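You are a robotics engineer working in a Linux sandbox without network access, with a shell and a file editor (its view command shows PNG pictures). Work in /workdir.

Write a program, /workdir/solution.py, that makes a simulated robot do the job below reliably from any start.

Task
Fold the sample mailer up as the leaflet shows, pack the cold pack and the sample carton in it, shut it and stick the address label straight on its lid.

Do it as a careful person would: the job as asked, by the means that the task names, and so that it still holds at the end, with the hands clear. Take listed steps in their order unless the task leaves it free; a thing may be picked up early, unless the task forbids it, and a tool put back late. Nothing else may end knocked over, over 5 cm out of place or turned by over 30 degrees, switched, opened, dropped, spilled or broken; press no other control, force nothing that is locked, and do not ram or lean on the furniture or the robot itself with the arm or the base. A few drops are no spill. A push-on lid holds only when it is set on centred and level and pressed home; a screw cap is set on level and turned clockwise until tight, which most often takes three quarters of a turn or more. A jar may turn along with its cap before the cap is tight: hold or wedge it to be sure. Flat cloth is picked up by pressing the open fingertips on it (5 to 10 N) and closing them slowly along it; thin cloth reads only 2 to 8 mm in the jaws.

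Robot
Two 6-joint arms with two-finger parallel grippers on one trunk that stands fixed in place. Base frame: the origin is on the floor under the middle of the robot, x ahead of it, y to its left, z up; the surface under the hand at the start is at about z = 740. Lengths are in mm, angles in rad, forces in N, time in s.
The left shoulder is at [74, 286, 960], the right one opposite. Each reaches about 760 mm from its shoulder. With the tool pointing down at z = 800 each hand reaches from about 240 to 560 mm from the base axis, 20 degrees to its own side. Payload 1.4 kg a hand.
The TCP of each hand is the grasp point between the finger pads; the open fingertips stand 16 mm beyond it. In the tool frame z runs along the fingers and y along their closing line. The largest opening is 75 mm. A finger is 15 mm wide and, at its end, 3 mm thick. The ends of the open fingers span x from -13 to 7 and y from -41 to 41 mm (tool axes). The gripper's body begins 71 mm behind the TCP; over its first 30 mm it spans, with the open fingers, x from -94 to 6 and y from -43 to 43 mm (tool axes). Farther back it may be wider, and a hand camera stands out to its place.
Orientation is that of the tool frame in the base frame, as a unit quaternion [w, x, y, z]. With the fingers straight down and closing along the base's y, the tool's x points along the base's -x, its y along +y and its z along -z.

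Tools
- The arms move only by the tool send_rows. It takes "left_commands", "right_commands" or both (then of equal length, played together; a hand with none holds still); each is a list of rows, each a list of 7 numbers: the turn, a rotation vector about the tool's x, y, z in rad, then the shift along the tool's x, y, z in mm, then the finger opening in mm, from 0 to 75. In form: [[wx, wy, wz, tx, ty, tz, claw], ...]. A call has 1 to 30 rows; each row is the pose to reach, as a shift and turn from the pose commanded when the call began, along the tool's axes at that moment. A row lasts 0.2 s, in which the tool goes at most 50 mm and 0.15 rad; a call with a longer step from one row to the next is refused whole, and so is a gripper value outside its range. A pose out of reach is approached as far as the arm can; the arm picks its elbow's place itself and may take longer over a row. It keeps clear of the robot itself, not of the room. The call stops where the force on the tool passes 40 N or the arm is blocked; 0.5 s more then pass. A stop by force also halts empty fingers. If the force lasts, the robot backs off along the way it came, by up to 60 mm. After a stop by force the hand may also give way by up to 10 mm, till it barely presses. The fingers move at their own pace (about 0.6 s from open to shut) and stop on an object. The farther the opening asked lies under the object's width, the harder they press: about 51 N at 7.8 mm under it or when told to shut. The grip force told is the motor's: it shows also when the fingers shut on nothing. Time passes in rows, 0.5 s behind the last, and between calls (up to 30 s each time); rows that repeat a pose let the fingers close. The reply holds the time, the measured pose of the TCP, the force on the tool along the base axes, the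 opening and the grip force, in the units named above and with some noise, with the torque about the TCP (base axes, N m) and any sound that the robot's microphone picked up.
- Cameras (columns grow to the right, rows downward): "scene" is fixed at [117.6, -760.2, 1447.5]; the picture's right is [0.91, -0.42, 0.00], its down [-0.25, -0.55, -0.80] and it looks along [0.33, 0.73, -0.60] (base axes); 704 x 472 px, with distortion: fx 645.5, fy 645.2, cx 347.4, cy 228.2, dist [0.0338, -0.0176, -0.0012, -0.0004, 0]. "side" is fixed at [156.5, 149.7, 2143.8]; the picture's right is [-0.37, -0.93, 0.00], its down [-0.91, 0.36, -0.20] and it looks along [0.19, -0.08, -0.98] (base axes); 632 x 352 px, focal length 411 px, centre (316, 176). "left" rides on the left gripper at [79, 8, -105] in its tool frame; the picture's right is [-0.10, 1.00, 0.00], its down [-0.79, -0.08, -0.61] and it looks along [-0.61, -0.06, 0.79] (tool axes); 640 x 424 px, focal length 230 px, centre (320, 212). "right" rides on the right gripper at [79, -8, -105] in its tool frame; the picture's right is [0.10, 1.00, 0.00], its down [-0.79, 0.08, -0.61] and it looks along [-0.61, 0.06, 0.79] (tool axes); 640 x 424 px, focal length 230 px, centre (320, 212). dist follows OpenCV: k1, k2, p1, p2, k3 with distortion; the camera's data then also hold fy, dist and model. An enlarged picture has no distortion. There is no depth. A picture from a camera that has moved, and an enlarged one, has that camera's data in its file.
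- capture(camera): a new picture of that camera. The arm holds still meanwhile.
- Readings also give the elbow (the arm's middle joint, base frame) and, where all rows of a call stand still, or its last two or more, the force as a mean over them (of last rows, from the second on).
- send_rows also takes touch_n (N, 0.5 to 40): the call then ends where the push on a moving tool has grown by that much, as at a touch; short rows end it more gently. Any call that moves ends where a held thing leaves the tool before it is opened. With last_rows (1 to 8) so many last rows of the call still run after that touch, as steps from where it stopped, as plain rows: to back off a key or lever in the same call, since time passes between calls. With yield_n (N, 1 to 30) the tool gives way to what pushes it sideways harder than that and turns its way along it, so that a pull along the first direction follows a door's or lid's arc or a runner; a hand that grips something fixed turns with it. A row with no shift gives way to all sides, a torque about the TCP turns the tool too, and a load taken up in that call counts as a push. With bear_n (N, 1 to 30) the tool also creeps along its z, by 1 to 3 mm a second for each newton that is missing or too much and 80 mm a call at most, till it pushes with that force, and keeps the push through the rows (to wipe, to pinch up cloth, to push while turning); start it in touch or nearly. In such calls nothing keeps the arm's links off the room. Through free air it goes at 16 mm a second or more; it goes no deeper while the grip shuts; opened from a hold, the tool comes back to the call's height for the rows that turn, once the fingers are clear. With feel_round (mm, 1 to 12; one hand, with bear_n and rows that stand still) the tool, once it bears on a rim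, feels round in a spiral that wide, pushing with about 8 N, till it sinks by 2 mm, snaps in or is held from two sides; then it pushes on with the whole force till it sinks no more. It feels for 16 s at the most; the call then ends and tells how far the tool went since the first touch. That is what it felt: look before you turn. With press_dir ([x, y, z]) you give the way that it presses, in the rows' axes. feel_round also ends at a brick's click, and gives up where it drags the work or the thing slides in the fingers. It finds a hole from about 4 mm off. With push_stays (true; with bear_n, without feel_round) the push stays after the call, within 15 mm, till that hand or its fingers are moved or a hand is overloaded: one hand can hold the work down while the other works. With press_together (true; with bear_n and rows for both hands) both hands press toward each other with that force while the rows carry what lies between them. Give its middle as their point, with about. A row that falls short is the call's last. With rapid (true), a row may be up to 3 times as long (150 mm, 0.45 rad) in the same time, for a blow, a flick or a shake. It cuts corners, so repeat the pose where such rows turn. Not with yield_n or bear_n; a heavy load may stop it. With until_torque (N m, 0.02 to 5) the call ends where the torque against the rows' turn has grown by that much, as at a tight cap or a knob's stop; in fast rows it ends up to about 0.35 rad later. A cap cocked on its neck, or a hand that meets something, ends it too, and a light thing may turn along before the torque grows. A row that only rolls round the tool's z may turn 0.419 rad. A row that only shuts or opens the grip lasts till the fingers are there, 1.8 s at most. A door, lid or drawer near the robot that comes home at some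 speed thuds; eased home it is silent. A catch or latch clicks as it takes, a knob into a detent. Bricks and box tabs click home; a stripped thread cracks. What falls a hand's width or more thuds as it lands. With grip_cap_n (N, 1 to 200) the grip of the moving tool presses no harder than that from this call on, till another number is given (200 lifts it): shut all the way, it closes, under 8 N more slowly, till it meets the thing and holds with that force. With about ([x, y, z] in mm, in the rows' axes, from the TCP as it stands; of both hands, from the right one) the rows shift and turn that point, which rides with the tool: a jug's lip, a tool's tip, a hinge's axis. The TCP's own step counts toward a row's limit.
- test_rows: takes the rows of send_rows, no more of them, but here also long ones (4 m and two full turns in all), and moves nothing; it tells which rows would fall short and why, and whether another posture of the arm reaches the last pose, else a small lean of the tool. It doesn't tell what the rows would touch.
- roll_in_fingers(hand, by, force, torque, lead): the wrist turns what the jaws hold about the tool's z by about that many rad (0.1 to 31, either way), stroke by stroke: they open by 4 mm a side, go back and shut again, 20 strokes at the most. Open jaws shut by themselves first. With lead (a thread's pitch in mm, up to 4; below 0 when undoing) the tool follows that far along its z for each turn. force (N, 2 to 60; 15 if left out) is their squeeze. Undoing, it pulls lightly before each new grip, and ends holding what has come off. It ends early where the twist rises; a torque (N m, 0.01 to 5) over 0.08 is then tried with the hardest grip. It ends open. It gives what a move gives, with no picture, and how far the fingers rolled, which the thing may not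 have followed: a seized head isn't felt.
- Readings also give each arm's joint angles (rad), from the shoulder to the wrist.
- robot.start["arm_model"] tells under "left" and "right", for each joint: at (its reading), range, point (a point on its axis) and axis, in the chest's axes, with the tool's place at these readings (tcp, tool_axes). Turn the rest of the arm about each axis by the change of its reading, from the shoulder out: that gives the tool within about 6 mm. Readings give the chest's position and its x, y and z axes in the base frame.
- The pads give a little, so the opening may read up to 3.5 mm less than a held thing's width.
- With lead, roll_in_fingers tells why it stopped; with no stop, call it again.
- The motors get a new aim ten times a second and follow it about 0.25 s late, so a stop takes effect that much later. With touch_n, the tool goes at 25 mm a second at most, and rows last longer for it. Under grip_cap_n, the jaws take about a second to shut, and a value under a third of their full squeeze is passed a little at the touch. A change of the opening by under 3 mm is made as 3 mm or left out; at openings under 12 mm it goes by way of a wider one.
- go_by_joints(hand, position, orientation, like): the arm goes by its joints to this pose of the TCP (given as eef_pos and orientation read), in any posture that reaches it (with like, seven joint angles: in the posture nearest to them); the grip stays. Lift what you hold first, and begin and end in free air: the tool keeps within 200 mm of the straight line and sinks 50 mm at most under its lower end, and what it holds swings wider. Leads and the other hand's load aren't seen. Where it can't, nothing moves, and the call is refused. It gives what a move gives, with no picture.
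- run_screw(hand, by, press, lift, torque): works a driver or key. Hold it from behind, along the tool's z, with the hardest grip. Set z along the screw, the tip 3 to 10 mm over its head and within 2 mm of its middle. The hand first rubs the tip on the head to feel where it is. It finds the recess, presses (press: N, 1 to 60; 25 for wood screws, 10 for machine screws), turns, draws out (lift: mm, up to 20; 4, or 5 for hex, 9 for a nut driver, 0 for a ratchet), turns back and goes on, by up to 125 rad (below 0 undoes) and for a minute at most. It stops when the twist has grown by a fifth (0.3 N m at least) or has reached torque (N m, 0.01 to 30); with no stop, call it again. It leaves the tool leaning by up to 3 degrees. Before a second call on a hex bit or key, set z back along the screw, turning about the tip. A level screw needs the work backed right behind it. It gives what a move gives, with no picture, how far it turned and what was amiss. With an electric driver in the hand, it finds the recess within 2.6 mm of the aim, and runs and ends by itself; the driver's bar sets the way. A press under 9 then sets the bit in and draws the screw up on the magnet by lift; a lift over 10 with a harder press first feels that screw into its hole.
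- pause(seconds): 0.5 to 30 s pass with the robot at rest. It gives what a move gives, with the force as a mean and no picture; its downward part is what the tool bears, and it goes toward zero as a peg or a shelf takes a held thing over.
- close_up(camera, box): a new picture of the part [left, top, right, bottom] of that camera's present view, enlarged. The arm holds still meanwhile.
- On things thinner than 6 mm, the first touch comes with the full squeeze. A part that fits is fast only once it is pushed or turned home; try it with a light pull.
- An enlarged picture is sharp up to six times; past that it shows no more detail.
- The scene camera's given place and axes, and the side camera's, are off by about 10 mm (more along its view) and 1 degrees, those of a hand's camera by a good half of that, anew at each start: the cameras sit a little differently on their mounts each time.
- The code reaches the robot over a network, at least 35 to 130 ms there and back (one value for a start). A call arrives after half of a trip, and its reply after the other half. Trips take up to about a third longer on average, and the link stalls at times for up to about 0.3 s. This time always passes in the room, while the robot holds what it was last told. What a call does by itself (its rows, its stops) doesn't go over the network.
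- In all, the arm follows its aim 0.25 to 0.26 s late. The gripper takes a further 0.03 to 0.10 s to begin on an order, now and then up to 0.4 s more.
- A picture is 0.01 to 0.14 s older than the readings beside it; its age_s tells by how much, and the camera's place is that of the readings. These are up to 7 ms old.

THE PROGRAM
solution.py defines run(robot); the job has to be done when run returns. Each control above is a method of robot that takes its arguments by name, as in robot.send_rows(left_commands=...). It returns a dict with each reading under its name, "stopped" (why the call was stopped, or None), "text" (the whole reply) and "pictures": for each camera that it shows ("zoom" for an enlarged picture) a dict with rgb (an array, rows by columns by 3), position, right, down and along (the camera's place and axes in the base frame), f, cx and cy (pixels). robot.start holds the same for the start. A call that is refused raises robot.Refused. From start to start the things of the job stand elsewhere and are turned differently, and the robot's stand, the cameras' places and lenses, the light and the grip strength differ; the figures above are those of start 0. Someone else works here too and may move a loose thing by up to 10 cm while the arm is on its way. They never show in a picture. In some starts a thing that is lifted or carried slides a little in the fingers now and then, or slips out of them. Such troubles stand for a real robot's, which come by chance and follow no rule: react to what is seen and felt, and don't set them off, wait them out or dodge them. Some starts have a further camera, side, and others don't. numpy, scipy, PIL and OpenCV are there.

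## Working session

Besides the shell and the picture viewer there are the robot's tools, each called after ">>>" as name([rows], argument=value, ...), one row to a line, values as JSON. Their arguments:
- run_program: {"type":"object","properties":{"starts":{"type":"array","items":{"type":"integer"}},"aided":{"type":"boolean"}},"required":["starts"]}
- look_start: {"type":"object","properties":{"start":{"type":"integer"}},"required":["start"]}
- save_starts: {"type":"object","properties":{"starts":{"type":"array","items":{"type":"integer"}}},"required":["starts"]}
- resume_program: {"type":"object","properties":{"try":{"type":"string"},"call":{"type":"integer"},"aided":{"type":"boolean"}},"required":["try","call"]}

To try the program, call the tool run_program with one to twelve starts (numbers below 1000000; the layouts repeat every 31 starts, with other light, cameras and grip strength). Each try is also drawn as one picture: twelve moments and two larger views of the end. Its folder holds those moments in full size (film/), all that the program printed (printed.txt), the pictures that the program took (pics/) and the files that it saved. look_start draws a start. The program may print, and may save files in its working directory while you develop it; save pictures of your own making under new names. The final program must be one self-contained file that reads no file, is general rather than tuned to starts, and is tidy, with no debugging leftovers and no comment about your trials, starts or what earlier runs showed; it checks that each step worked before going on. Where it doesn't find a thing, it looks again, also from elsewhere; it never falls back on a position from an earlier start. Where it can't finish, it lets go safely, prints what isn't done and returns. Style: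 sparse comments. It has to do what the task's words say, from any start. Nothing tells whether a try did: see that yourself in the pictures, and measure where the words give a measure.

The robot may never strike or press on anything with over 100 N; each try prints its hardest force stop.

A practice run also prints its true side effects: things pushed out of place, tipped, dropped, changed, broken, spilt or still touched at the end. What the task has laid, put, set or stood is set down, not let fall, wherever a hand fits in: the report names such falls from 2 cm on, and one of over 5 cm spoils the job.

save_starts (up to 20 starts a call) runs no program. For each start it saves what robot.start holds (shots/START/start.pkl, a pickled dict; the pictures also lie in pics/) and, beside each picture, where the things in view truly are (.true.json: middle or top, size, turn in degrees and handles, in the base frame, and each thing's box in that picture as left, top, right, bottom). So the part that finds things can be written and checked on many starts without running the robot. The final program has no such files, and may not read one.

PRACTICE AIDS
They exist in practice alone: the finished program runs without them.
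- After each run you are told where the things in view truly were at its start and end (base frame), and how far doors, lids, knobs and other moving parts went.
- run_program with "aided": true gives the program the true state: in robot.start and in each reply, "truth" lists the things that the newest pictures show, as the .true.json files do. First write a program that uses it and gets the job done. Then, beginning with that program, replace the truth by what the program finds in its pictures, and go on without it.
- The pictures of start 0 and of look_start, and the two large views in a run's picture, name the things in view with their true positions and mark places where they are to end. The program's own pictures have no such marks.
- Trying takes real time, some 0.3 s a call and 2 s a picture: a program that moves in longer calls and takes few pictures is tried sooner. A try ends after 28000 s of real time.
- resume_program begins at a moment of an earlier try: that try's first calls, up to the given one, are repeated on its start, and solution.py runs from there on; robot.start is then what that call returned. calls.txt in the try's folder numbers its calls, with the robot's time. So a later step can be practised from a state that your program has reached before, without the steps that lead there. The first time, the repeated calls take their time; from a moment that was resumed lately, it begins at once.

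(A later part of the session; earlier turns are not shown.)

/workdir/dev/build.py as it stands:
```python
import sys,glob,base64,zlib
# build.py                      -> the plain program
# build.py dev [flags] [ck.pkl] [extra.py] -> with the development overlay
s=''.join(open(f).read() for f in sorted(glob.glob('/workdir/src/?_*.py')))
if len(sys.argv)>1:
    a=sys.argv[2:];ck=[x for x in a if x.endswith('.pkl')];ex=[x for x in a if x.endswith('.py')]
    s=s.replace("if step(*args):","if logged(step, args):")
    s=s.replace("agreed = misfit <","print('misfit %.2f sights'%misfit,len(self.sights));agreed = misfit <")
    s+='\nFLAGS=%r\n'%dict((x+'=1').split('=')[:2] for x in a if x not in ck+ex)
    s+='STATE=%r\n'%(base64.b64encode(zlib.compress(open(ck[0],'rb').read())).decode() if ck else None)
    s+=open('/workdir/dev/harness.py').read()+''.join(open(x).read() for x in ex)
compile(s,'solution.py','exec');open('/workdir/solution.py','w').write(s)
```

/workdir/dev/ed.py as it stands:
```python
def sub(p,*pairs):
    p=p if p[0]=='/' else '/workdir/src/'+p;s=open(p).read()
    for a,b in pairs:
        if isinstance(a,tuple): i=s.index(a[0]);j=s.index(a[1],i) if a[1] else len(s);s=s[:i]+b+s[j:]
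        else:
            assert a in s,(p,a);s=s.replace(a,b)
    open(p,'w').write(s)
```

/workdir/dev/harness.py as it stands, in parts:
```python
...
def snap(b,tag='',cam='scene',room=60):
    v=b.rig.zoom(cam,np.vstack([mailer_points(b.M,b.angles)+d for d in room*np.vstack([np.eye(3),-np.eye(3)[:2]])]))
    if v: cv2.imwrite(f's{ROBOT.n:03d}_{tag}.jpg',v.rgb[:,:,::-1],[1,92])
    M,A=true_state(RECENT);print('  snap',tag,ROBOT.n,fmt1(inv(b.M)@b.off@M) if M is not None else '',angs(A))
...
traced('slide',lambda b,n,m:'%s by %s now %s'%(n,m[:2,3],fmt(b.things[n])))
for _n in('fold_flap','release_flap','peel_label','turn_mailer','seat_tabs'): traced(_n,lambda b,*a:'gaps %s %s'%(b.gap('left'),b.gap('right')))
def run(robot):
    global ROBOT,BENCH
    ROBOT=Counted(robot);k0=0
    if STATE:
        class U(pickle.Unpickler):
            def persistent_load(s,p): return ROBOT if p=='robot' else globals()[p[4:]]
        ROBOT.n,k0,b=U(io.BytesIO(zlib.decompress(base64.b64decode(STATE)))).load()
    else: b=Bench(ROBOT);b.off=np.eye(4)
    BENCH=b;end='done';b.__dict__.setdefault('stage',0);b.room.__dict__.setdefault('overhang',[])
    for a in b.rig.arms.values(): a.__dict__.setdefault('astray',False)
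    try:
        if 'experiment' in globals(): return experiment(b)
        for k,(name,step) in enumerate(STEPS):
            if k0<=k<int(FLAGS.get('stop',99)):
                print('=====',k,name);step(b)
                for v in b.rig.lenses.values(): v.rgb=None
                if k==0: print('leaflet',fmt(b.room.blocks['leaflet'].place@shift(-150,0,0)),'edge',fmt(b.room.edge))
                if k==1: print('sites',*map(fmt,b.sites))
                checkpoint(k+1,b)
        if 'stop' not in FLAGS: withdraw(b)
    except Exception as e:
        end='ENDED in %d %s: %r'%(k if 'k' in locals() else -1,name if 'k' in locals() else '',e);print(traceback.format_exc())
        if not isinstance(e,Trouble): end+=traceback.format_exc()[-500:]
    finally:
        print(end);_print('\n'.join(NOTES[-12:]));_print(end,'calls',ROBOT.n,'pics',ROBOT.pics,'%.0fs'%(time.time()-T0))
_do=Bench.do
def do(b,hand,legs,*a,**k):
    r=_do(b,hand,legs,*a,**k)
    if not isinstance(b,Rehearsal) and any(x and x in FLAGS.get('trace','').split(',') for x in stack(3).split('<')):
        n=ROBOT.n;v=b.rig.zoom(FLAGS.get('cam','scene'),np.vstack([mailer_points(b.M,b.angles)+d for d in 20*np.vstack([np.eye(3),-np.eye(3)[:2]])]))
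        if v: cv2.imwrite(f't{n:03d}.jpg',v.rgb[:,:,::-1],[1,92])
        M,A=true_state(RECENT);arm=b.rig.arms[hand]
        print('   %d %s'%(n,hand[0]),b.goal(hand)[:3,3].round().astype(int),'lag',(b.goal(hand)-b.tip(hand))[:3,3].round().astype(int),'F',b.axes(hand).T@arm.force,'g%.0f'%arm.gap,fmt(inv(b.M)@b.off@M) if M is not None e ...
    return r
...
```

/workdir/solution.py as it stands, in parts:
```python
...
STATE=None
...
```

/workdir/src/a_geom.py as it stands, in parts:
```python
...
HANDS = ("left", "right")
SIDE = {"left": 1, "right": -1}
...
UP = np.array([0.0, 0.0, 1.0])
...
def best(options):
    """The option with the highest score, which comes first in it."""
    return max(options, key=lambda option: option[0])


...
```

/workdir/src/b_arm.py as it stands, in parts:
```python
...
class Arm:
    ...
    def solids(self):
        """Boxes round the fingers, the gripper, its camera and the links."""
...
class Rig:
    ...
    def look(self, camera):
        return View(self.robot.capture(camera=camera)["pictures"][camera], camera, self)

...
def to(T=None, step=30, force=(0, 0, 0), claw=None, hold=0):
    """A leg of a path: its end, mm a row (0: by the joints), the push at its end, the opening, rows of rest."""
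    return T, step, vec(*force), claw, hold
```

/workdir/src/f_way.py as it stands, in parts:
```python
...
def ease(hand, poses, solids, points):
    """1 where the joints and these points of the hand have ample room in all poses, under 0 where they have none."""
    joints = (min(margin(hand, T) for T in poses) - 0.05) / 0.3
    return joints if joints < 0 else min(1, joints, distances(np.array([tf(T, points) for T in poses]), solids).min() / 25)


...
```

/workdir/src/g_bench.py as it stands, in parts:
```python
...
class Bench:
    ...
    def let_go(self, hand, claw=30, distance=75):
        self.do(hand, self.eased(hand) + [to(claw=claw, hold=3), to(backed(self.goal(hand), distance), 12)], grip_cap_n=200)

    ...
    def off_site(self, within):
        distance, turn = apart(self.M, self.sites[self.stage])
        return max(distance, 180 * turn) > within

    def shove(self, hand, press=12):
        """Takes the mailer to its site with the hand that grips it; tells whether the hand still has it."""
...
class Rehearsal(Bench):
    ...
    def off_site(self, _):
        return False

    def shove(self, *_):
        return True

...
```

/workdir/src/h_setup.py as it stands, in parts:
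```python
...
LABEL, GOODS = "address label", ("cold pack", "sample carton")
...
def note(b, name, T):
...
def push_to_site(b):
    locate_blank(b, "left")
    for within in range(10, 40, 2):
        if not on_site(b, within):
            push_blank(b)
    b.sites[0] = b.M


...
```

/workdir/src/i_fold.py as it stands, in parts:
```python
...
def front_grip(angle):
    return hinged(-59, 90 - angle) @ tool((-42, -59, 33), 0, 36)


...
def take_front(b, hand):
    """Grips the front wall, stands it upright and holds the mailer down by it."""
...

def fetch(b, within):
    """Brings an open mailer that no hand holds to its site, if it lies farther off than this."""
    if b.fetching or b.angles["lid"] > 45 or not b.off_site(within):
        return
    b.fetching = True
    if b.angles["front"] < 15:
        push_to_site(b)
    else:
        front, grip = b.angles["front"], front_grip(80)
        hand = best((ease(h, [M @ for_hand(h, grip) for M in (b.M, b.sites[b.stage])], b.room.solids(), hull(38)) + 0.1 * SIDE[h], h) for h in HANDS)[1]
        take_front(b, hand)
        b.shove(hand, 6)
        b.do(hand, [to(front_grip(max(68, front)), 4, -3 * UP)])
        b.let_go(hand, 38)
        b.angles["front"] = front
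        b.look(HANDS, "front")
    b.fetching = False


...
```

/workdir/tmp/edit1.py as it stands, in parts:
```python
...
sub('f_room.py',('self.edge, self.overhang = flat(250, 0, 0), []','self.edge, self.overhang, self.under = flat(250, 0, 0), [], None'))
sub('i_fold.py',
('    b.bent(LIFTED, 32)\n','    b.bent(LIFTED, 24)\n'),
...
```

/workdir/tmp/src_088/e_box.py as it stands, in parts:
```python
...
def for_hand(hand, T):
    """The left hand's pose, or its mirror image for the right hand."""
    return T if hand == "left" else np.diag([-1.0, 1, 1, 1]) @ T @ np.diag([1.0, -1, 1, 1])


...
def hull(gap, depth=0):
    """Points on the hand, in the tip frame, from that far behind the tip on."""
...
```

```bash
cd /workdir && cat src/e_fit.py; cat dev/lg.sh dev/ed.py dev/ld.py dev/lk.py dev/t_choose.py dev/t_pose.py; ls start0/pics shots shots/0 shots/0/pics
```

```text
# ---------------------------------------------------------------- finding the partly folded mailer

CREASES = list(PANELS)[1:]


def lineage(panel):
    return [] if panel is None else [panel] + lineage(PANELS[panel][0])


def panel_rim(outline):
    """Points on an outline, each with its outward direction."""
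    P, D = edge_points([outline], 5)
    return P, np.c_[D[:, 1], -D[:, 0]] * np.sign(cv2.contourArea(np.float32(outline), True))


RIMS = [panel_rim(outline) for *_, outline in PANELS.values()]
CHARTS = [cv2.fillPoly(np.zeros((640, 640), np.uint8), [np.int32(np.round((outline + 320) * 16))], 1, shift=4) for *_, outline in PANELS.values()]
MOVES = np.array([[crease in lineage(panel) for crease in CREASES] for panel in PANELS])


class Outlines:
    """The edges of the mailer's panels that a picture should show, and what it does show across them."""

    def __init__(self, view):
        rgb = cv2.GaussianBlur(view.rgb.astype(np.float32), (0, 0), 0.8)
        self.view, self.red, self.tint = view, rgb[..., 0].copy(), rgb[..., 0] - rgb[..., 2]
        self.card, self.open = view.mask("card"), view.open()

    def expect(self, frames):
        """The edges' points, the directions across them, their panels, and which of them have no card behind."""
        eye, parts = self.view.pose[:3, 3], []
        for k, (F, (P, N)) in enumerate(zip(frames, RIMS)):
            e = tf(inv(F), eye)
            facing = np.sum((e[:2] - P) * N, 1) > 0
            X, side = np.c_[P, CARD * (facing != (e[2] > CARD / 2))], np.c_[N, 0 * facing]
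            across = np.cross(X - e, np.c_[-N[:, 1], N[:, 0], 0 * facing])
            across /= np.linalg.norm(across, axis=1)[:, None]
            across *= np.sign(np.sum(across * (side + (0, 0, 1) * (X[:, 2:] - CARD / 2)), 1))[:, None]
            parts.append((tf(F, X), across @ F[:3, :3].T, np.full(len(P), k)))
        X, N, panel = map(np.concatenate, zip(*parts))
        shown = sample(self.open, self.view.project(X)) > 0.99
        X, N, panel = X[shown], N[shown], panel[shown]
        probes, behind = np.stack([X, X + 3 * N]), []
        for F, chart in zip(frames, CHARTS):
            e, ray = tf(inv(F), eye), (probes - eye) @ F[:3, :3]
            t = (CARD / 2 - e[2]) / (ray[..., 2] + 1e-9)
            cell = np.clip(e[:2] + t[..., None] * ray[..., :2] + 320.5, 0, 639).astype(int)
            behind.append(np.where((t > 0) & (chart[cell[..., 1], cell[..., 0]] > 0), (t - 1) * np.linalg.norm(ray, axis=-1), np.inf))
        behind = np.array(behind)
        behind[panel, :, np.arange(len(X))] = np.inf
        depth, ground = behind[:, 1].min(0), behind[:, 1].argmin(0)
        normals = np.array([F[:3, 2] for F in frames])
        marked = (depth > 10) | (abs(np.sum(normals[panel] * normals[ground], 1)) < 0.85)
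        kept = (behind[:, 0].min(0) > -4) & (depth > -5) & marked
        return X[kept], N[kept], panel[kept], np.isinf(depth[kept])

    def find(self, X, N, outer, reach):
        """For each point, how far across its edge the picture has one, and how clear that is (0 to 1)."""
        s = np.arange(-reach - 3, reach + 3.01, 0.5)
        u = self.view.project(X)
        pixels = u[:, None] + (self.view.project(X + N) - u)[:, None] * s[:, None]
        red, tint, card, free = (sample(image, pixels) for image in (self.red, self.tint, self.card, self.open))
        s, rows = s[6:-6], np.arange(len(X))
        silhouette = (tint[:, 4:-8] - tint[:, 8:-4]) * card[:, :-12] * (1 - card[:, 12:]) / (0.4 * tint.max(1, keepdims=True) + 8)
        shading = abs(red[:, 4:-8] - red[:, 8:-4]) * card[:, :-12] / (0.3 * red.max(1, keepdims=True) + 8)
        drop = np.where(outer[:, None], silhouette, shading) * (free[:, 12:] > 0.99)
        k = np.clip(np.argmax(drop * (1 - 0.4 * abs(s) / reach), 1), 1, len(s) - 2)
        before, peak, after = drop[rows, k - 1], drop[rows, k], drop[rows, k + 1]
        offset = s[k] + 0.25 * np.clip((before - after) / np.minimum(before - 2 * peak + after, -1e-3), -2, 2)
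        return offset, np.clip(1.5 * peak - 0.2, 0, 1) * np.where(outer, 1, 0.6)


def frames_of(M, angles):
    return [M @ frame(panel, angles) for panel in PANELS]


def mailer_points(M, angles):
    """Points on the rims and in the middles of all panels."""
    flat_points = [np.vstack([P[::3], P.mean(0)]) for P, _ in RIMS]
    return np.vstack([tf(F, np.c_[P, 0 * P[:, 0]]) for F, P in zip(frames_of(M, angles), flat_points)])


def search_place(pictures, M, angles, reach, turn):
    """The place near M at which the silhouette fits the card's colour best."""
    steps = np.arange(-reach, reach + 1, 5.0)
    shifts = np.array([(x, y, 0) for x in steps for y in steps])
    edges, options = [], []
    for picture in pictures:
        X, N, _, outer = picture.expect(frames_of(M, angles))
        every = slice(None, None, 1 + int(outer.sum() / 120))
        if outer.any():
            edges.append((picture, tf(inv(M), np.stack([X - 4 * N, X + 4 * N])[:, outer][:, every])))
    for yaw in np.arange(-turn, turn + 1, 3.0):
        T, scores = M @ pose(rz(yaw)), -np.linalg.norm(shifts, axis=1) / 50 - abs(yaw) / 20
        for picture, probes in edges:
            inside, outside = sample(picture.card, picture.view.project(tf(T, probes)[:, None] + shifts[:, None]))
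            scores = scores + np.sum(inside * (1 - outside), 1)
        options.append((scores.max(), shift(*shifts[scores.argmax()]) @ T))
    return best(options)[1]


def search_angle(pictures, M, angles, crease):
    """The angle of a crease at which the edges that move with it are seen best."""
    tried, scores = angles.get(crease, 0) + np.arange(-100, 101, 3.0), []
    tried = tried[(tried > -25) & (tried < 150)]
    for angle in tried:
        frames, score = frames_of(M, {**angles, crease: angle}), -abs(angle - angles.get(crease, 0)) / 25
        for picture in pictures:
            X, N, panel, outer = picture.expect(frames)
            own = MOVES[panel, CREASES.index(crease)]
            if own.any():
                score += np.sum(picture.find(X[own], N[own], outer[own], 2)[1] - np.where(outer[own], 0.35, 0.17))
        scores.append(score)
    return tried[np.argmax(scores)]


def refine(pictures, M, angles, spreads, reaches):
    """Fits place and angles to the edges; also gives the share of the silhouette that then lies on one."""
    start, count = vec(*[angles.get(c, 0) for c in CREASES]), len(CREASES)
    stiffness = np.r_[1e-4, 1e-4, 1e-3, 1 / spreads ** 2, np.full(3 * len(pictures), 1.0)]
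    x = np.zeros(len(stiffness))
    for reach in reaches:
        now = flat(*(M[:2, 3] + x[:2]), yaw_of(M) + x[2])
        frames = frames_of(now, dict(zip(CREASES, start + x[3:3 + count])))
        pivots = np.array([tf(F, (*p, CARD / 2)) for F, (_, p, _, _) in zip(frames, PANELS.values())])[1:]
        axes = np.array([F[:3, :3] @ (d[1], -d[0], 0) for F, (_, _, d, _) in zip(frames, PANELS.values())])[1:]
        rows = []
        for k, picture in enumerate(pictures):
            X, N, panel, outer = picture.expect(frames)
            if len(X):
                own = slice(3 + count + 3 * k, 6 + count + 3 * k)
                J = np.zeros((len(X), len(x)))
                J[:, :2], J[:, own] = N[:, :2], N
                J[:, 2] = np.radians(np.cross(X - now[:3, 3], N)[:, 2])
                J[:, 3:3 + count] = np.radians(np.sum(np.cross(X[:, None] - pivots, N[:, None]) * axes, -1)) * MOVES[panel]
                rows.append((J, *picture.find(X + x[own], N, outer, reach), outer))
        if not rows:
            return M, angles, 0
        J, offset, clear, outer = map(np.concatenate, zip(*rows))
        step = np.zeros(len(x))
        for softness in (0.6, 0.35, 0.25, 0.25):
            w = 0.3 * clear / (1 + ((offset - J @ step) / (softness * reach + 0.3)) ** 2) ** 2
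            step = np.linalg.solve(J.T @ (J * w[:, None]) + np.diag(stiffness), J.T @ (w * offset) - stiffness * x)
        x = x + step
    share = np.sum(outer & (clear > 0.2) & (abs(offset - J @ step) < 1.5)) / (outer.sum() + 20)
    return flat(*(M[:2, 3] + x[:2]), yaw_of(M) + x[2]), dict(zip(CREASES, start + x[3:3 + count])), share


def fit_mailer(views, M, angles, loose, far=False):
    """The mailer's place and angles, of which the loose ones may be far off, and how well they fit (0 to 1)."""
    pictures = [Outlines(view) for view in views]
    if angles["back"] > 20 and angles["left outer"] < 45:
        loose = {"front", "back", *loose}
    spreads = vec(*[15 if crease in loose else 5 for crease in CREASES])
    M = search_place(pictures, M, angles, *((125, 36) if far else (30, 9)))
    M, rough, _ = refine(pictures, M, angles, spreads, (8, 6, 4))
    for crease in sorted(loose, key=lambda c: (len(lineage(c)), c)):
        rough[crease] = search_angle(pictures, M, {**rough, crease: angles.get(crease, 0)}, crease)
    return refine(pictures, M, {**angles, **{c: rough[c] for c in ("front", "back", *loose)}}, spreads, (8, 6, 4, 3, 2, 2))
#!/bin/bash
# lg.sh RUN [from-pattern] [m]   (m: with moves)
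f=/workdir/runs/$1/log.txt
sed -n "/${2:-=====}/,\$p" $f | grep -v -E '^\s+(File|~|\^)|^    [a-zA-Z~^]|^!! look|^Traceback' | { [ -z "$3" ] && grep -v -E '^   m[0-9]' || cat; } | sed -E 's/ (LFE|LBE|RFE|RBE|LO|RO|LT|LI|RT|RI|FW|BW)(8[7-9]|9[0-3])\b//g; s/  +/ /g; s/\[ /[/g; s/ le ri sc si//; s/ [0-9.]+s$//; s/ \| off$//' | cut -c1-170
def sub(p,*pairs):
    p=p if p[0]=='/' else '/workdir/src/'+p;s=open(p).read()
    for a,b in pairs:
        if isinstance(a,tuple): i=s.index(a[0]);j=s.index(a[1],i) if a[1] else len(s);s=s[:i]+b+s[j:]
        else:
            assert a in s,(p,a);s=s.replace(a,b)
    open(p,'w').write(s)
import sys,pickle,glob,time;sys.path.insert(0,'/workdir/dev')
from opt import *
def load(p):
    class U(pickle.Unpickler):
        def persistent_load(s,p): return None if p=='robot' else globals()[p[4:]]
    return U(open(p,'rb')).load()[2]
def residuals(b):
    sv=b.survey
    for view,place,CM,w,ends in sv.sights:
        arm=b.rig.arms.get(view.name)
        cam=arm.base@forward(view.name,view.q+arm.offsets+FLEX*gravity(view.name,view.q)-LASH*view.sense)@arm.mount if arm else b.rig.mounts[view.name]@view.told
        E=inv(cam@CM)@flat(*sv.places[place]);r=np.r_[rotvec(E[:3,:3]),E[:3,3]]
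        print(view.name,place,np.degrees(r[:3]),r[3:],'w %.1f'%np.linalg.norm(w@r),None if ends is None else (view.pixels(tf(inv(arm.mount),finger_ends(view.gap)))-ends).ravel())
    print((sv.unknowns/sv.spread))
if __name__=='__main__': residuals(load(sys.argv[1]))
import sys,pickle,cv2,numpy as np
# lk.py scale look.pkl[:names] ... -> tmp/m.png
ims=[];sc=float(sys.argv[1])
for a in sys.argv[2:]:
    p,_,names=a.partition(':')
    for v in pickle.load(open(p,'rb'))[0]:
        if not names or v['name'][:2] in names.split(','):
            im=cv2.imdecode(v['rgb'],1)[:,:,::-1];im=cv2.resize((255*(im/255)**.75).astype(np.uint8),(int(640*sc),int(424*sc)),interpolation=cv2.INTER_AREA)
            cv2.putText(im,p[-7:-4]+v['name'],(3,14),0,.5,(0,255,255),1);ims.append(im)
n=min(len(ims),int(1400/(640*sc)));ims+=[0*ims[0]]*(-len(ims)%n)
cv2.imwrite('/workdir/tmp/m.png',np.vstack([np.hstack(ims[i:i+n]) for i in range(0,len(ims),n)]))
import sys,time;sys.path.insert(0,'/workdir/dev')
from t_items import *
import pickle
for s in map(int,sys.argv[1:]):
    st=pickle.load(open(f'/workdir/shots/{s}/start.pkl','rb'));t=truth(s);b=Bench(type('R',(),{'start':st}))
    V=list(b.rig.lenses.values());a,L=find_leaflet(V);b.room.blocks['leaflet']=Block(L@shift(150,0,0),(150,240),260);b.room.edge=find_table_edge(V)[1]
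    for n in THINGS: note(b,n,flat(*t[n]['centre'][:2],t[n]['yaw']))
    m=t['sample mailer'];b.M=flat(*m['centre'][:2],m['yaw']);t0=time.time();choose_sites(b);o=f'{s:2d} %.0fs '%(time.time()-t0)
    for M,(poses,ml) in zip(b.sites,b.stages):
        mg=min(margin(h,M@T) for h,T,c in poses);P=np.vstack([body(h,inverse(h,M@T),hull(c)) for h,T,c in poses if inverse(h,M@T) is not None]+[tf(M,ml)])
        o+='|%.0f %3.0f %4.0f m%.2f b%2.0f f%2.0f l%2.0f'%(*M[:2,3],yaw_of(M),mg,*[min(99,distances(P,x)) for x in([BEAM],[b.room.blocks['feeder'].solid()]+b.room.overhang,[b.room.blocks['leaflet'].solid()])])
        W=[(distances(body(h,inverse(h,M@T),hull(c)),[b.room.blocks['feeder'].solid()]+b.room.overhang),h,T[:3,3]) for h,T,c in poses];w=min(W,key=lambda w:w[0])
        if w[0]<16: o+=' %s%s'%(w[1][0],w[2].round().astype(int).tolist())
    for n in 2*sorted(GOODS,key=lambda g:-b.things[g][1,3]):
        if not well_placed(b,n):
            mv=free_spot(b,n);p=b.things[n][:2,3];note(b,n,mv@b.things[n]);o+=f' {n[:2]}{p.round().astype(int)}>{b.things[n][:2,3].round().astype(int)}'+('' if well_placed(b,n) else '!')
    print(o,flush=True)
import sys;sys.path.insert(0,'/workdir/dev')
from ld import *
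def report(b,hand,T,claw=0,tag=''):
    P=b.place(hand,T);q=inverse(hand,P);pts=body(hand,q,hull(claw))
    print(tag,hand,P[:3,3],'q',np.round(q,2).tolist(),'margin %.2f'%margin(hand,P),'beam %.0f'%distances(pts,[BEAM]),*['%s %.0f'%(n[:7],distances(pts,[k.solid()])) for n,k in b.room.blocks.items()],'table %.0f'%(pts[pts[:,2].argsort()][40:,2].min()-TABLE))
    return q
def arms(b,L,R):
    A={h:Arm(h) for h in HANDS}
    for h,(T,c) in zip(HANDS,(L,R)): A[h].q=inverse(h,b.place(h,T));A[h].gap=c
    return [round(distances(body(h,A[h].q,hull(round(A[h].gap))),A[other(h)].solids()).item()) for h in HANDS]
if __name__=='__main__':
    for s in (27,8,0,12,20,16):
        b=load(glob.glob(f'runs/0{79 if s==16 else 83}_start{s}/ck_3.pkl')[0]);print('start',s,b.M[:2,3],yaw_of(b.M))
        H=tool((-20,-88,CARD),30,32,-30);report(b,'right',H,tag='front hold');print(' arms',arms(b,(ear_grip(),0),(H,0)))
        report(b,'right',FLOOR_HOLD,tag='floor hold');print(' arms',arms(b,(ear_grip(),0),(FLOOR_HOLD,0)),arms(b,(ear_grip(back=44),0),(FLOOR_HOLD,0)))
shots:
0
1
10
11
12
13
14
15
16
17
18
19
2
20
21
22
23
24
25
26
27
28
29
3
30
4
5
6
7
8
9

shots/0:
pics
start.pkl

shots/0/pics:
000_left.json
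000_left.png
000_left.true.json
000_right.json
000_right.png
000_right.true.json
000_scene.json
000_scene.png
000_scene.true.json
000_side.json
000_side.png
000_side.true.json

start0/pics:
000_left.json
000_left.png
000_right.json
000_right.png
000_scene.json
000_scene.png
000_side.json
000_side.png
```

View /workdir/start0/pics/000_scene.png

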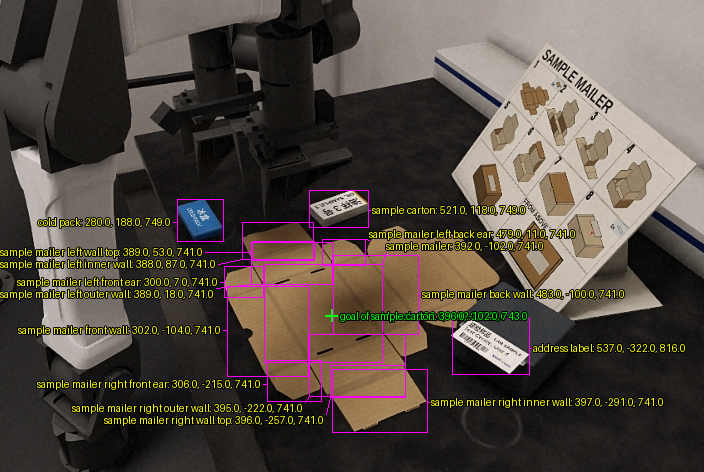

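```bash
cd /workdir && python - <<'E'
import sys;sys.path.insert(0,'dev')
from ed import sub
sub('/workdir/dev/harness.py',
("BENCH=b;end='done';b.__dict__.setdefault('stage',0);b.room.__dict__.setdefault('overhang',[])","BENCH=b;end='done';b.__dict__.setdefault('fetching',False)\n    if STATE and 'under' not in b.room.__dict__: note(b,LABEL,b.things[LABEL])"),
("        if not isinstance(e,Trouble): end+=traceback.format_exc()[-500:]\n","        if not isinstance(e,Trouble): end+=traceback.format_exc()[-500:]\n        else: snap(b,'end')\n"),
("'turn_mailer','seat_tabs')","'turn_mailer','seat_tabs','put_down')"))
sub('i_fold.py',
("""    if b.fetching or b.angles["lid"] > 45 or not b.off_site(within):
        return
    b.fetching = True
    if b.angles["front"] < 15:
        push_to_site(b)
    else:
        front, grip = b.angles["front"], front_grip(80)
        hand = best((ease(h, [M @ for_hand(h, grip) for M in (b.M, b.sites[b.stage])], b.room.solids(), hull(38)) + 0.1 * SIDE[h], h) for h in HANDS)[1]
        take_front(b, hand)
        b.shove(hand, 6)
        b.do(hand, [to(front_grip(max(68, front)), 4, -3 * UP)])
        b.let_go(hand, 38)
        b.angles["front"] = front
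        b.look(HANDS, "front")
    b.fetching = False
""","""    if not b.fetching and b.angles["lid"] < 45 and b.off_site(within):
        b.fetching = True
        try:
            push_to_site(b) if b.angles["front"] < 15 else pull_to_site(b)
        finally:
            b.fetching = False
"""),
("def fetch(b, within):","""def pull_to_site(b):
    front, grip = b.angles["front"], front_grip(80)
    hand = best((ease(h, [M @ for_hand(h, grip) for M in (b.M, b.sites[b.stage])], b.room.solids(), hull(38)) + 0.1 * SIDE[h], h) for h in HANDS)[1]
    take_front(b, hand)
    b.shove(hand, 6)
    b.do(hand, [to(front_grip(max(68, front)), 4, -3 * UP)])
    b.let_go(hand, 38)
    b.angles["front"] = front
    b.look(HANDS, "front")


def fetch(b, within):"""))
E
python dev/build.py dev keep quiet; grep -h CK runs/088_start*/log.txt | head -50; tail -3 runs/088_start*/log.txt | cut -c1-200
```

```text
CK 1 call 48 pics 23 80s
CK 2 call 48 pics 23 144s
CK 3 call 133 pics 45 271s
CK 4 call 231 pics 73 541s
CK 5 call 366 pics 120 1059s
CK 6 call 441 pics 144 1312s
CK 1 call 47 pics 23 68s
CK 2 call 47 pics 23 125s
CK 3 call 173 pics 41 280s
CK 1 call 48 pics 23 75s
CK 2 call 48 pics 23 147s
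CK 3 call 151 pics 40 290s
CK 4 call 249 pics 68 567s
CK 5 call 360 pics 107 1000s
CK 6 call 436 pics 131 1254s
CK 7 call 486 pics 143 1336s
CK 1 call 47 pics 23 74s
CK 2 call 47 pics 23 147s
CK 3 call 135 pics 39 260s
CK 1 call 47 pics 23 76s
CK 2 call 47 pics 23 152s
CK 3 call 166 pics 41 286s
CK 1 call 49 pics 23 73s
CK 2 call 49 pics 23 145s
CK 3 call 134 pics 39 257s
CK 4 call 252 pics 75 563s
CK 1 call 49 pics 23 81s
CK 2 call 49 pics 23 151s
CK 3 call 155 pics 40 291s
CK 1 call 47 pics 23 69s
CK 2 call 47 pics 23 131s
CK 3 call 183 pics 42 341s
CK 4 call 309 pics 82 696s
CK 5 call 411 pics 117 1097s
CK 6 call 500 pics 145 1413s
CK 1 call 48 pics 23 80s
CK 2 call 48 pics 23 144s
CK 3 call 131 pics 38 266s
CK 4 call 268 pics 82 648s
CK 5 call 380 pics 121 1088s
CK 1 call 48 pics 23 76s
CK 2 call 48 pics 23 146s
CK 3 call 125 pics 39 267s
CK 4 call 241 pics 75 589stail: option used in invalid context -- 3
```

>>> run_program(starts=[0,5], aided=true)

```text
start 0: the program ran to its end; ended at 613 s after 279 calls; force stops 0; side effects: parcel front is still touched; picture: runs/091_start0/film.png
truly, at the start (base frame, mm): sample mailer middle [392.0, -102.0, 741.0], turned -89.0 degrees; cold pack middle [280.0, 188.0, 749.0], turned -86.0 degrees; sample mailer inside top [396.0, -102.0, 743.0], turned -89.0 degrees; sample carton middle [521.0, 118.0, 749.0], turned -172.0 degrees; address label middle [537.0, -322.0, 816.0], turned -70.0 degrees; sample mailer left front ear middle [300.0, 7.0, 741.0], turned to -0.0 degrees (shut 90.0, open 0.0); sample mailer left wall top middle [389.0, 53.0, 741.0], turned to 0.0 degrees (shut 90.0, open 0.0); sample mailer left inner wall middle [388.0, 87.0, 741.0], turned to 0.0 degrees (shut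 90.0, open 0.0); sample mailer left outer wall middle [389.0, 18.0, 741.0], turned to -0.0 degrees (shut 90.0, open 0.0); sample mailer front wall middle [302.0, -104.0, 741.0], turned to 0.0 degrees (shut 90.0, open 0.0); sample mailer right front ear middle [306.0, -215.0, 741.0], turned to -0.0 degrees (shut 90.0, open 0.0); sample mailer right outer wall middle [395.0, -222.0, 741.0], turned to -0.0 degrees (shut 90.0, open 0.0); sample mailer left back ear middle [479.0, 11.0, 741.0], turned to 0.0 degrees (shut 90.0, open 0.0); sample mailer right wall top middle [396.0, -257.0, 741.0], turned to 0.0 degrees (shut 90.0, open 0.0); sample mailer right inner wall middle [397.0, -291.0, 741.0], turned to 0.0 degrees (shut 90.0, open 0.0); sample mailer back wall middle [483.0, -100.0, 741.0], turned to -0.0 degrees (shut 90.0, open 0.0)
truly, at the end (base frame, mm): sample mailer middle [419.0, -60.0, 741.0], turned -88.0 degrees; cold pack middle [245.0, 382.0, 749.0], turned -22.0 degrees; sample mailer inside top [423.0, -60.0, 743.0], turned -88.0 degrees; sample carton middle [608.0, 336.0, 749.0], turned -155.0 degrees; address label middle [537.0, -322.0, 816.0], turned -70.0 degrees; sample mailer front wall middle [360.0, -63.0, 773.0], turned to 89.4 degrees (shut 90.0, open 0.0); sample mailer left front ear middle [355.0, 49.0, 772.0], turned to 0.0 degrees (shut 90.0, open 0.0); sample mailer left outer wall middle [414.0, 60.0, 742.0], turned to 0.1 degrees (shut 90.0, open 0.0); sample mailer left wall top middle [413.0, 95.0, 742.0], turned to 0.7 degrees (shut 90.0, open 0.0); sample mailer back wall middle [481.0, -57.0, 773.0], turned to 84.0 degrees (shut 90.0, open 0.0); sample mailer right lid wing middle [496.0, -157.0, 862.0], turned to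 -1.3 degrees (shut 90.0, open 0.0); sample mailer tuck flap middle [500.0, -57.0, 946.0], turned to -0.0 degrees (shut 90.0, open 0.0); sample mailer left back ear middle [484.0, 53.0, 771.0], turned to -16.2 degrees (shut 90.0, open 0.0); sample mailer left lid wing middle [486.0, 43.0, 862.0], turned to 1.3 degrees (shut 90.0, open 0.0); sample mailer left inner wall middle [411.0, 129.0, 743.0], turned to 0.7 degrees (shut 90.0, open 0.0); sample mailer lid middle [491.0, -57.0, 861.0], turned to 0.1 degrees (shut 90.0, open 0.0)
truly, parts that move: sample mailer left front ear turns from 90 (shut) to 0 (open) degrees: -0 at the start, -0 to -0 on the way, 0 at the end; sample mailer left wall top turns from 90 (shut) to 0 (open) degrees: 0 at the start, 0 to 4.3 on the way, 0.7 at the end; sample mailer left inner wall turns from 90 (shut) to 0 (open) degrees: 0 at the start, 0 to 1.3 on the way, 0.7 at the end; sample mailer left outer wall turns from 90 (shut) to 0 (open) degrees: -0 at the start, -6.8 to 1.6 on the way, 0.1 at the end; sample mailer front wall turns from 90 (shut) to 0 (open) degrees: 0 at the start, 0 to 90.4 on the way, 89.4 at the end; sample mailer right front ear turns from 90 (shut) to 0 (open) degrees: -0 at the start, -0 to 0.3 on the way, 0.2 at the end; sample mailer right outer wall turns from 90 (shut) to 0 (open) degrees: -0 at the start, -0 to 2.2 on the way, 0.8 at the end; sample mailer left back ear turns from 90 (shut) to 0 (open) degrees: 0 at the start, -37.5 to 33.8 on the way, -16.2 at the end
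[262] miss fold_ear_right_back something is in the right hand's way
[270] miss fold_ear_right_back something is in the right hand's way
[278] miss fold_ear_right_back something is in the right hand's way
ENDED in 4 folding the ears in: Trouble('an ear does not stay in') calls 279 pics 105 834s

start 5: the program ran to its end; ended at 659 s after 315 calls; force stops 0; side effects: parcel front is still touched; picture: runs/091_start5/film.png
truly, at the start (base frame, mm): sample mailer middle [387.0, 43.0, 741.0], turned -11.0 degrees; cold pack middle [607.0, 479.0, 749.0], turned 46.0 degrees; sample mailer inside top [388.0, 47.0, 743.0], turned -11.0 degrees; sample carton middle [482.0, 431.0, 749.0], turned 103.0 degrees; address label middle [537.0, -177.0, 816.0], turned -89.0 degrees; sample mailer left front ear middle [262.0, -24.0, 741.0], turned to -0.0 degrees (shut 90.0, open 0.0); sample mailer front wall middle [371.0, -46.0, 741.0], turned to 0.0 degrees (shut 90.0, open 0.0); sample mailer left outer wall middle [270.0, 66.0, 741.0], turned to -0.0 degrees (shut 90.0, open 0.0); sample mailer left wall top middle [235.0, 72.0, 741.0], turned to -0.0 degrees (shut 90.0, open 0.0); sample mailer left inner wall middle [202.0, 79.0, 741.0], turned to -0.0 degrees (shut 90.0, open 0.0); sample mailer left back ear middle [295.0, 151.0, 741.0], turned to 0.0 degrees (shut 90.0, open 0.0); sample mailer right front ear middle [480.0, -65.0, 741.0], turned to -0.0 degrees (shut 90.0, open 0.0); sample mailer back wall middle [404.0, 132.0, 741.0], turned to -0.0 degrees (shut 90.0, open 0.0); sample mailer right outer wall middle [505.0, 21.0, 741.0], turned to -0.0 degrees (shut 90.0, open 0.0); sample mailer right wall top middle [540.0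, 14.0, 741.0], turned to 0.0 degrees (shut 90.0, open 0.0); sample mailer right back ear middle [513.0, 110.0, 741.0], turned to 0.0 degrees (shut 90.0, open 0.0)
truly, at the end (base frame, mm): sample mailer middle [282.0, 348.0, 742.0], turned -70.0 degrees; cold pack middle [607.0, 479.0, 749.0], turned 46.0 degrees; sample mailer inside top [286.0, 349.0, 744.0], turned -70.0 degrees; sample carton middle [482.0, 431.0, 749.0], turned 103.0 degrees; address label middle [537.0, -177.0, 816.0], turned -89.0 degrees; sample mailer front wall middle [229.0, 328.0, 774.0], turned to 93.2 degrees (shut 90.0, open 0.0); sample mailer left front ear middle [191.0, 433.0, 774.0], turned to 0.0 degrees (shut 90.0, open 0.0); sample mailer left outer wall middle [241.0, 461.0, 743.0], turned to 0.3 degrees (shut 90.0, open 0.0); sample mailer left wall top middle [229.0, 493.0, 743.0], turned to 1.1 degrees (shut 90.0, open 0.0); sample mailer back wall middle [342.0, 369.0, 773.0], turned to 82.9 degrees (shut 90.0, open 0.0); sample mailer left back ear middle [310.0, 475.0, 771.0], turned to -14.9 degrees (shut 90.0, open 0.0); sample mailer left inner wall middle [218.0, 526.0, 744.0], turned to 1.1 degrees (shut 90.0, open 0.0); sample mailer left lid wing middle [319.0, 468.0, 862.0], turned to 1.3 degrees (shut 90.0, open 0.0); sample mailer lid middle [354.0, 374.0, 861.0], turned to -0.2 degrees (shut 90.0, open 0.0); sample mailer right front ear middle [268.0, 224.0, 773.0], turned to 1.2 degrees (shut 90.0, open 0.0); sample mailer right outer wall middle [323.0, 235.0, 743.0], turned to 0.2 degrees (shut 90.0, open 0.0)
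truly, parts that move: sample mailer left front ear turns from 90 (shut) to 0 (open) degrees: -0 at the start, -0 to -0 on the way, 0 at the end; sample mailer front wall turns from 90 (shut) to 0 (open) degrees: 0 at the start, 0 to 93.3 on the way, 93.2 at the end; sample mailer left outer wall turns from 90 (shut) to 0 (open) degrees: -0 at the start, -5.6 to 0.9 on the way, 0.3 at the end; sample mailer left wall top turns from 90 (shut) to 0 (open) degrees: -0 at the start, -0 to 2.9 on the way, 1.1 at the end; sample mailer left inner wall turns from 90 (shut) to 0 (open) degrees: -0 at the start, -0 to 1.3 on the way, 1.1 at the end; sample mailer left back ear turns from 90 (shut) to 0 (open) degrees: 0 at the start, -34.9 to 39.1 on the way, -14.9 at the end; sample mailer right front ear turns from 90 (shut) to 0 (open) degrees: -0 at the start, -0 to 1.4 on the way, 1.2 at the end; sample mailer back wall turns from 90 (shut) to 0 (open) degrees: -0 at the start, -0.6 to 150.2 on the way, 82.9 at the end
[300] shove ["left hand : row 28 (row 28: the arm would meet the robot's body; short by 8.0 mm and 0.035 rad)"]
ENDED in 4 folding the ears in: Trouble('the mailer does not lie as expected') calls 315 pics 113 856s
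```

```bash
cd /workdir && dev/lg.sh 091_start0 | sed -E 's/ dq.*//'; dev/lg.sh 091_start0 'fold_ear_right' m | sed -E 's/ dq.*//' | head -20; dev/lg.sh 091_start5 '===== 1' | sed -E 's/ dq.*//'; ls runs/091_start0
```

```text
===== 0 finding the things
> find_mailer 2
misfit 0.75 sights 16
calibrated True (389 -102 -88.7) vs true (0.3 -3.2 -0.1)
 sight 43 find address label (534 -325 -69.0) true (534 -322 -70.1) z816 tilt 0
 sight 46 find cold pack (278 189 -85.7) true (277 188 -86.1) z749 tilt 0
 sight 48 find sample carton (514 117 7.8) true (518 118 -172.1) z749 tilt 0
leaflet (738 -48 -13.5) edge (222 -226 1.5)
CK 1 call 48 pics 23
===== 1 choosing where to work
sites (410 -60 -86.0) (410 -60 -86.0) (410 -60 -86.0) (380 50 -90.0) (395 50 -90.0) (395 50 -90.0) (342 60 -90.0)
CK 2 call 48 pics 23
===== 2 laying the blank out
> place_blank 48
> slide 48 cold pack
 sight 54 find cold pack (282 344 -51.2) true (282 344 -52.1) z749 tilt 0
 cold pack by [2.4 151.2] now (282 344 -51.2)
> slide 54 sample carton
 sight 60 find sample carton (601 333 24.9) true (605 335 -155.1) z749 tilt 0
 sample carton by [86. 223.3] now (601 333 -155.1)
> locate_blank_left 60
> push_blank 62
> locate_blank_right 75
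 (398 -34 -93.5) true [402.0, -35.0, 742.0]
> push_blank 77
> locate_blank_right 90
 (407 -52 -87.6) true [411.0, -53.0, 742.0]
 sight 94 find cold pack (282 344 -51.7) true (282 344 -52.1) z749 tilt 0
 sight 96 find sample carton (600 333 25.0) true (605 335 -155.1) z749 tilt 0
misfit 0.96 sights 24
calibrated True (407 -53 -87.8) vs true (-0.2 -3.7 0.1)
CK 3 call 112 pics 38
===== 3 raising the front and back walls
 look 116 lies_still ri sc si share 0.91 moved (-1.1 -0.3 -0.1) err (-0.9 -0.3 -0.1) |
 look 123 raise_walls share 0.76 moved (-0.4 0.3 -0.1) err (-0.2 0.3 -0.2) |
> take_ear 127
 look 136 take_ear share 0.76 moved (-0.2 -0.3 -0.1) err (-0.4 0.0 -0.2) | LBE16 | off LBE-11
> crease_front 141
 look 155 crease_front share 0.92 moved (3.5 0.7 -0.3) err (-0.3 0.8 -0.1) | FW36 LBE32
> lever_back 155
 look 166 lever_back share 0.73 moved (0.0 0.7 0.1) err (0.1 1.5 -0.2) | FW36 BW14 LBE18 | off LBE-12
> raise_back 166
 look 183 release_back share 0.89 moved (1.2 2.7 -2.0) err (-0.0 0.8 0.0) | LBE10
> crease_back 183
 look 188 lies_still ri sc si share 0.87 moved (-0.3 0.4 0.1) err (-0.3 1.5 -0.2) | FW36 BW61
 look 207 release_back share 0.85 moved (-0.2 0.3 0.0) err (-0.2 1.5 -0.2) | LBE-16 RBE-21
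> take_front_left 207
 look 213 lies_still share 0.80 moved (0.8 -1.7 0.2) err (0.5 -0.2 -0.1) | FW36 LBE-16
 look 221 raise_walls share 0.85 moved (10.5 -3.1 -0.3) err (-0.8 0.5 -0.1) | BW85 LBE-16
CK 4 call 221 pics 76
===== 4 folding the ears in
> fold_ears 221
 look 233 shove share 0.21 moved (-36.4 -30.5 2.6) err (75.3 -0.4 2.7) | BW84 LBE-16 | off FW+9 BW+61
 look 237 shove share 0.83 moved (-112.7 -29.1 -0.1) err (-0.9 1.0 -0.0) | BW84 LBE-16
 look 249 shove share 0.32 moved (20.7 31.6 2.5) err (-89.1 -0.0 0.2) | BW84 LBE-16 | off BW+35
 look 253 shove share 0.84 moved (109.5 35.4 2.6) err (-0.2 0.2 0.2) | BW84 LBE-16
> fold_ear_right_back 254
 look 262 fold_ear share 0.85 moved (-0.2 0.1 -0.1) err (-0.4 0.3 0.2) | BW84 LBE-16
!! miss fold_ear_right_back something is in the right hand's way
> fold_ear_right_back 262
 look 270 fold_ear share 0.84 moved (0.2 -0.0 0.0) err (-0.2 0.2 0.2) | BW84 LBE-16
!! miss fold_ear_right_back something is in the right hand's way
> fold_ear_right_back 270
 look 278 fold_ear share 0.83 moved (0.1 0.0 0.0) err (-0.3 0.3 0.3) | BW84 LBE-16
!! miss fold_ear_right_back something is in the right hand's way
<run_path>.Trouble: an ear does not stay in

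 snap end 279 (0.3 -0.3 -0.3) BW84 LBE-16
ENDED in 4 folding the ears in: Trouble('an ear does not stay in')
> fold_ear_right_back 254
 m255 fold_ear r [-146 110 74] lag [2 -2 3] F [0 0 0] g0
 m256 fold_ear r [-97 110 9] lag [36 -13 -44] F [0 0 0] g0
 m257 fold_ear r [-146 110 74] lag [1 2 7] F [0 0 0] g0
 m258 lookout r [-101 -7 215] lag [-1 0 0] F [0 0 0] g60
 look 262 fold_ear share 0.85 moved (-0.2 0.1 -0.1) err (-0.4 0.3 0.2) | BW84 LBE-16
!! miss fold_ear_right_back something is in the right hand's way
> fold_ear_right_back 262
 m263 fold_ear r [-145 111 73] lag [2 0 5] F [0 0 0] g0
 m264 fold_ear r [-96 111 9] lag [34 -15 -44] F [0 0 0] g0
 m265 fold_ear r [-145 111 73] lag [1 -3 -1] F [0 0 0] g0
 m266 lookout r [-101 -7 215] lag [-2 -1 -1] F [0 0 0] g60
 look 270 fold_ear share 0.84 moved (0.2 -0.0 0.0) err (-0.2 0.2 0.2) | BW84 LBE-16
!! miss fold_ear_right_back something is in the right hand's way
> fold_ear_right_back 270
 m271 fold_ear r [-145 111 74] lag [2 2 3] F [0 0 0] g0
 m272 fold_ear r [-96 111 9] lag [34 -14 -44] F [0 0 0] g0
 m273 fold_ear r [-145 111 74] lag [1 0 6] F [0 0 0] g0
 m274 lookout r [-101 -7 215] lag [0 1 0] F [0 0 0] g60
 look 278 fold_ear share 0.83 moved (0.1 0.0 0.0) err (-0.3 0.3 0.3) | BW84 LBE-16
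===== 1 choosing where to work
sites (418 20 -86.0) (418 20 -86.0) (418 20 -86.0) (350 190 -80.0) (395 60 -90.0) (395 60 -90.0) (342 70 -90.0)
CK 2 call 48 pics 23
===== 2 laying the blank out
> place_blank 48
> locate_blank_left 48
> push_blank 50
> locate_blank_left 61
 (292 7 -40.7) true [294.0, 4.0, 742.0]
> push_blank 63
> locate_blank_left 77
 (373 28 -75.6) true [376.0, 25.0, 742.0]
> push_blank 79
> locate_blank_left 93
 (387 27 -79.8) true [389.0, 24.0, 742.0]
> push_blank 95
> locate_blank_left 106
 (403 31 -80.4) true [406.0, 28.0, 742.0]
 sight 110 find cold pack (607 476 45.0) true (603 482 46.1) z749 tilt 0
 sight 112 find sample carton (480 433 -76.8) true (478 434 103.1) z749 tilt 0
misfit 1.41 sights 24
calibrated True (403 30 -80.2) vs true (-2.7 -2.1 -0.0)
CK 3 call 128 pics 38
===== 3 raising the front and back walls
 look 133 lies_still share 0.88 moved (-0.1 0.1 0.0) err (0.2 -0.2 -0.2) |
 look 140 raise_walls share 0.72 moved (-0.4 0.2 -0.1) err (-0.2 -0.1 -0.3) |
> take_ear 144
 look 153 take_ear share 0.73 moved (0.2 0.1 -0.0) err (0.2 -0.1 -0.4) | LBE14
 look 167 shove share 0.83 moved (4.6 15.2 -3.8) err (0.4 -0.5 -0.1) | LBE33
 look 176 shove share 0.88 moved (-4.5 -18.1 1.7) err (0.3 -0.7 -0.2) | LBE32
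> crease_front 177
 look 191 crease_front share 0.88 moved (2.1 -0.5 -0.5) err (0.0 -0.2 -0.1) | FW35 LBE31
> lever_back 191
 look 202 lever_back share 0.74 moved (0.7 0.3 0.4) err (1.3 0.2 0.1) | FW35 BW15 LBE17
> raise_back 202
 look 219 release_back share 0.91 moved (-1.9 -0.4 -0.8) err (-0.1 -1.2 -0.0) | LBE17
> crease_back 219
> take_front_left 219
 look 224 lies_still le sc si share 0.88 moved (0.1 -0.1 0.0) err (-0.0 -1.3 0.0) | FW35 BW53 LBE17
 look 237 shove share 0.82 moved (19.5 21.0 -1.9) err (-0.1 -0.8 -0.1) | BW51 LBE17
 look 248 shove share 0.86 moved (-20.3 -11.7 2.9) err (0.3 -1.2 -0.4) | BW50 LBE17
 look 255 pull_to_site share 0.92 moved (5.2 8.8 -0.2) err (0.3 -0.4 -0.2) | LBE17
 look 261 lies_still share 0.89 moved (-0.2 -0.6 -0.0) err (-0.1 -0.9 -0.3) | FW52 BW49
 look 280 release_back share 0.87 moved (-0.2 -1.2 0.2) err (0.1 -0.8 -0.1) | LBE-15 RBE-19
> take_front_left 280
 look 285 lies_still le sc si share 0.84 moved (-0.1 -0.1 0.0) err (-0.0 -0.7 -0.1) | FW52 LBE-15
 look 293 raise_walls share 0.84 moved (2.9 -2.1 -0.3) err (-0.9 -1.0 -0.3) | BW86 LBE-15
CK 4 call 293 pics 100
===== 4 folding the ears in
> fold_ears 293
 [300] shove ["left hand out of reach, approached as far as the arm can: row 28 (row 28: the arm would meet the robot's body; short by 8.0 mm and 0.035 rad)"] 
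 look 305 shove share 0.24 moved (-50.4 -19.5 5.3) err (120.8 0.8 -4.7) | BW83 LBE-15 | off BW+64
 look 309 shove share 0.23 moved (-139.5 -38.1 10.6) err (29.8 -2.0 0.5) | BW83 LBE-15 | off BW+58
 look 314 shove share 0.45 moved (-142.8 -37.0 10.1) err (27.3 -0.7 -0.1) | BW83 LBE-15
<run_path>.Trouble: the mailer does not lie as expected

 snap end 315 (-170.0 -41.1 10.1) BW83 LBE-15
ENDED in 4 folding the ears in: Trouble('the mailer does not lie as expected')
calls.txt
ck_1.pkl
ck_2.pkl
ck_3.pkl
ck_4.pkl
film
film.png
log.txt
look116.pkl
look123.pkl
look136.pkl
look155.pkl
look166.pkl
look183.pkl
look188.pkl
look207.pkl
look213.pkl
look221.pkl
look233.pkl
look237.pkl
look249.pkl
look253.pkl
look262.pkl
look270.pkl
look278.pkl
pics
printed.txt
s279_end.jpg
solution.py
```

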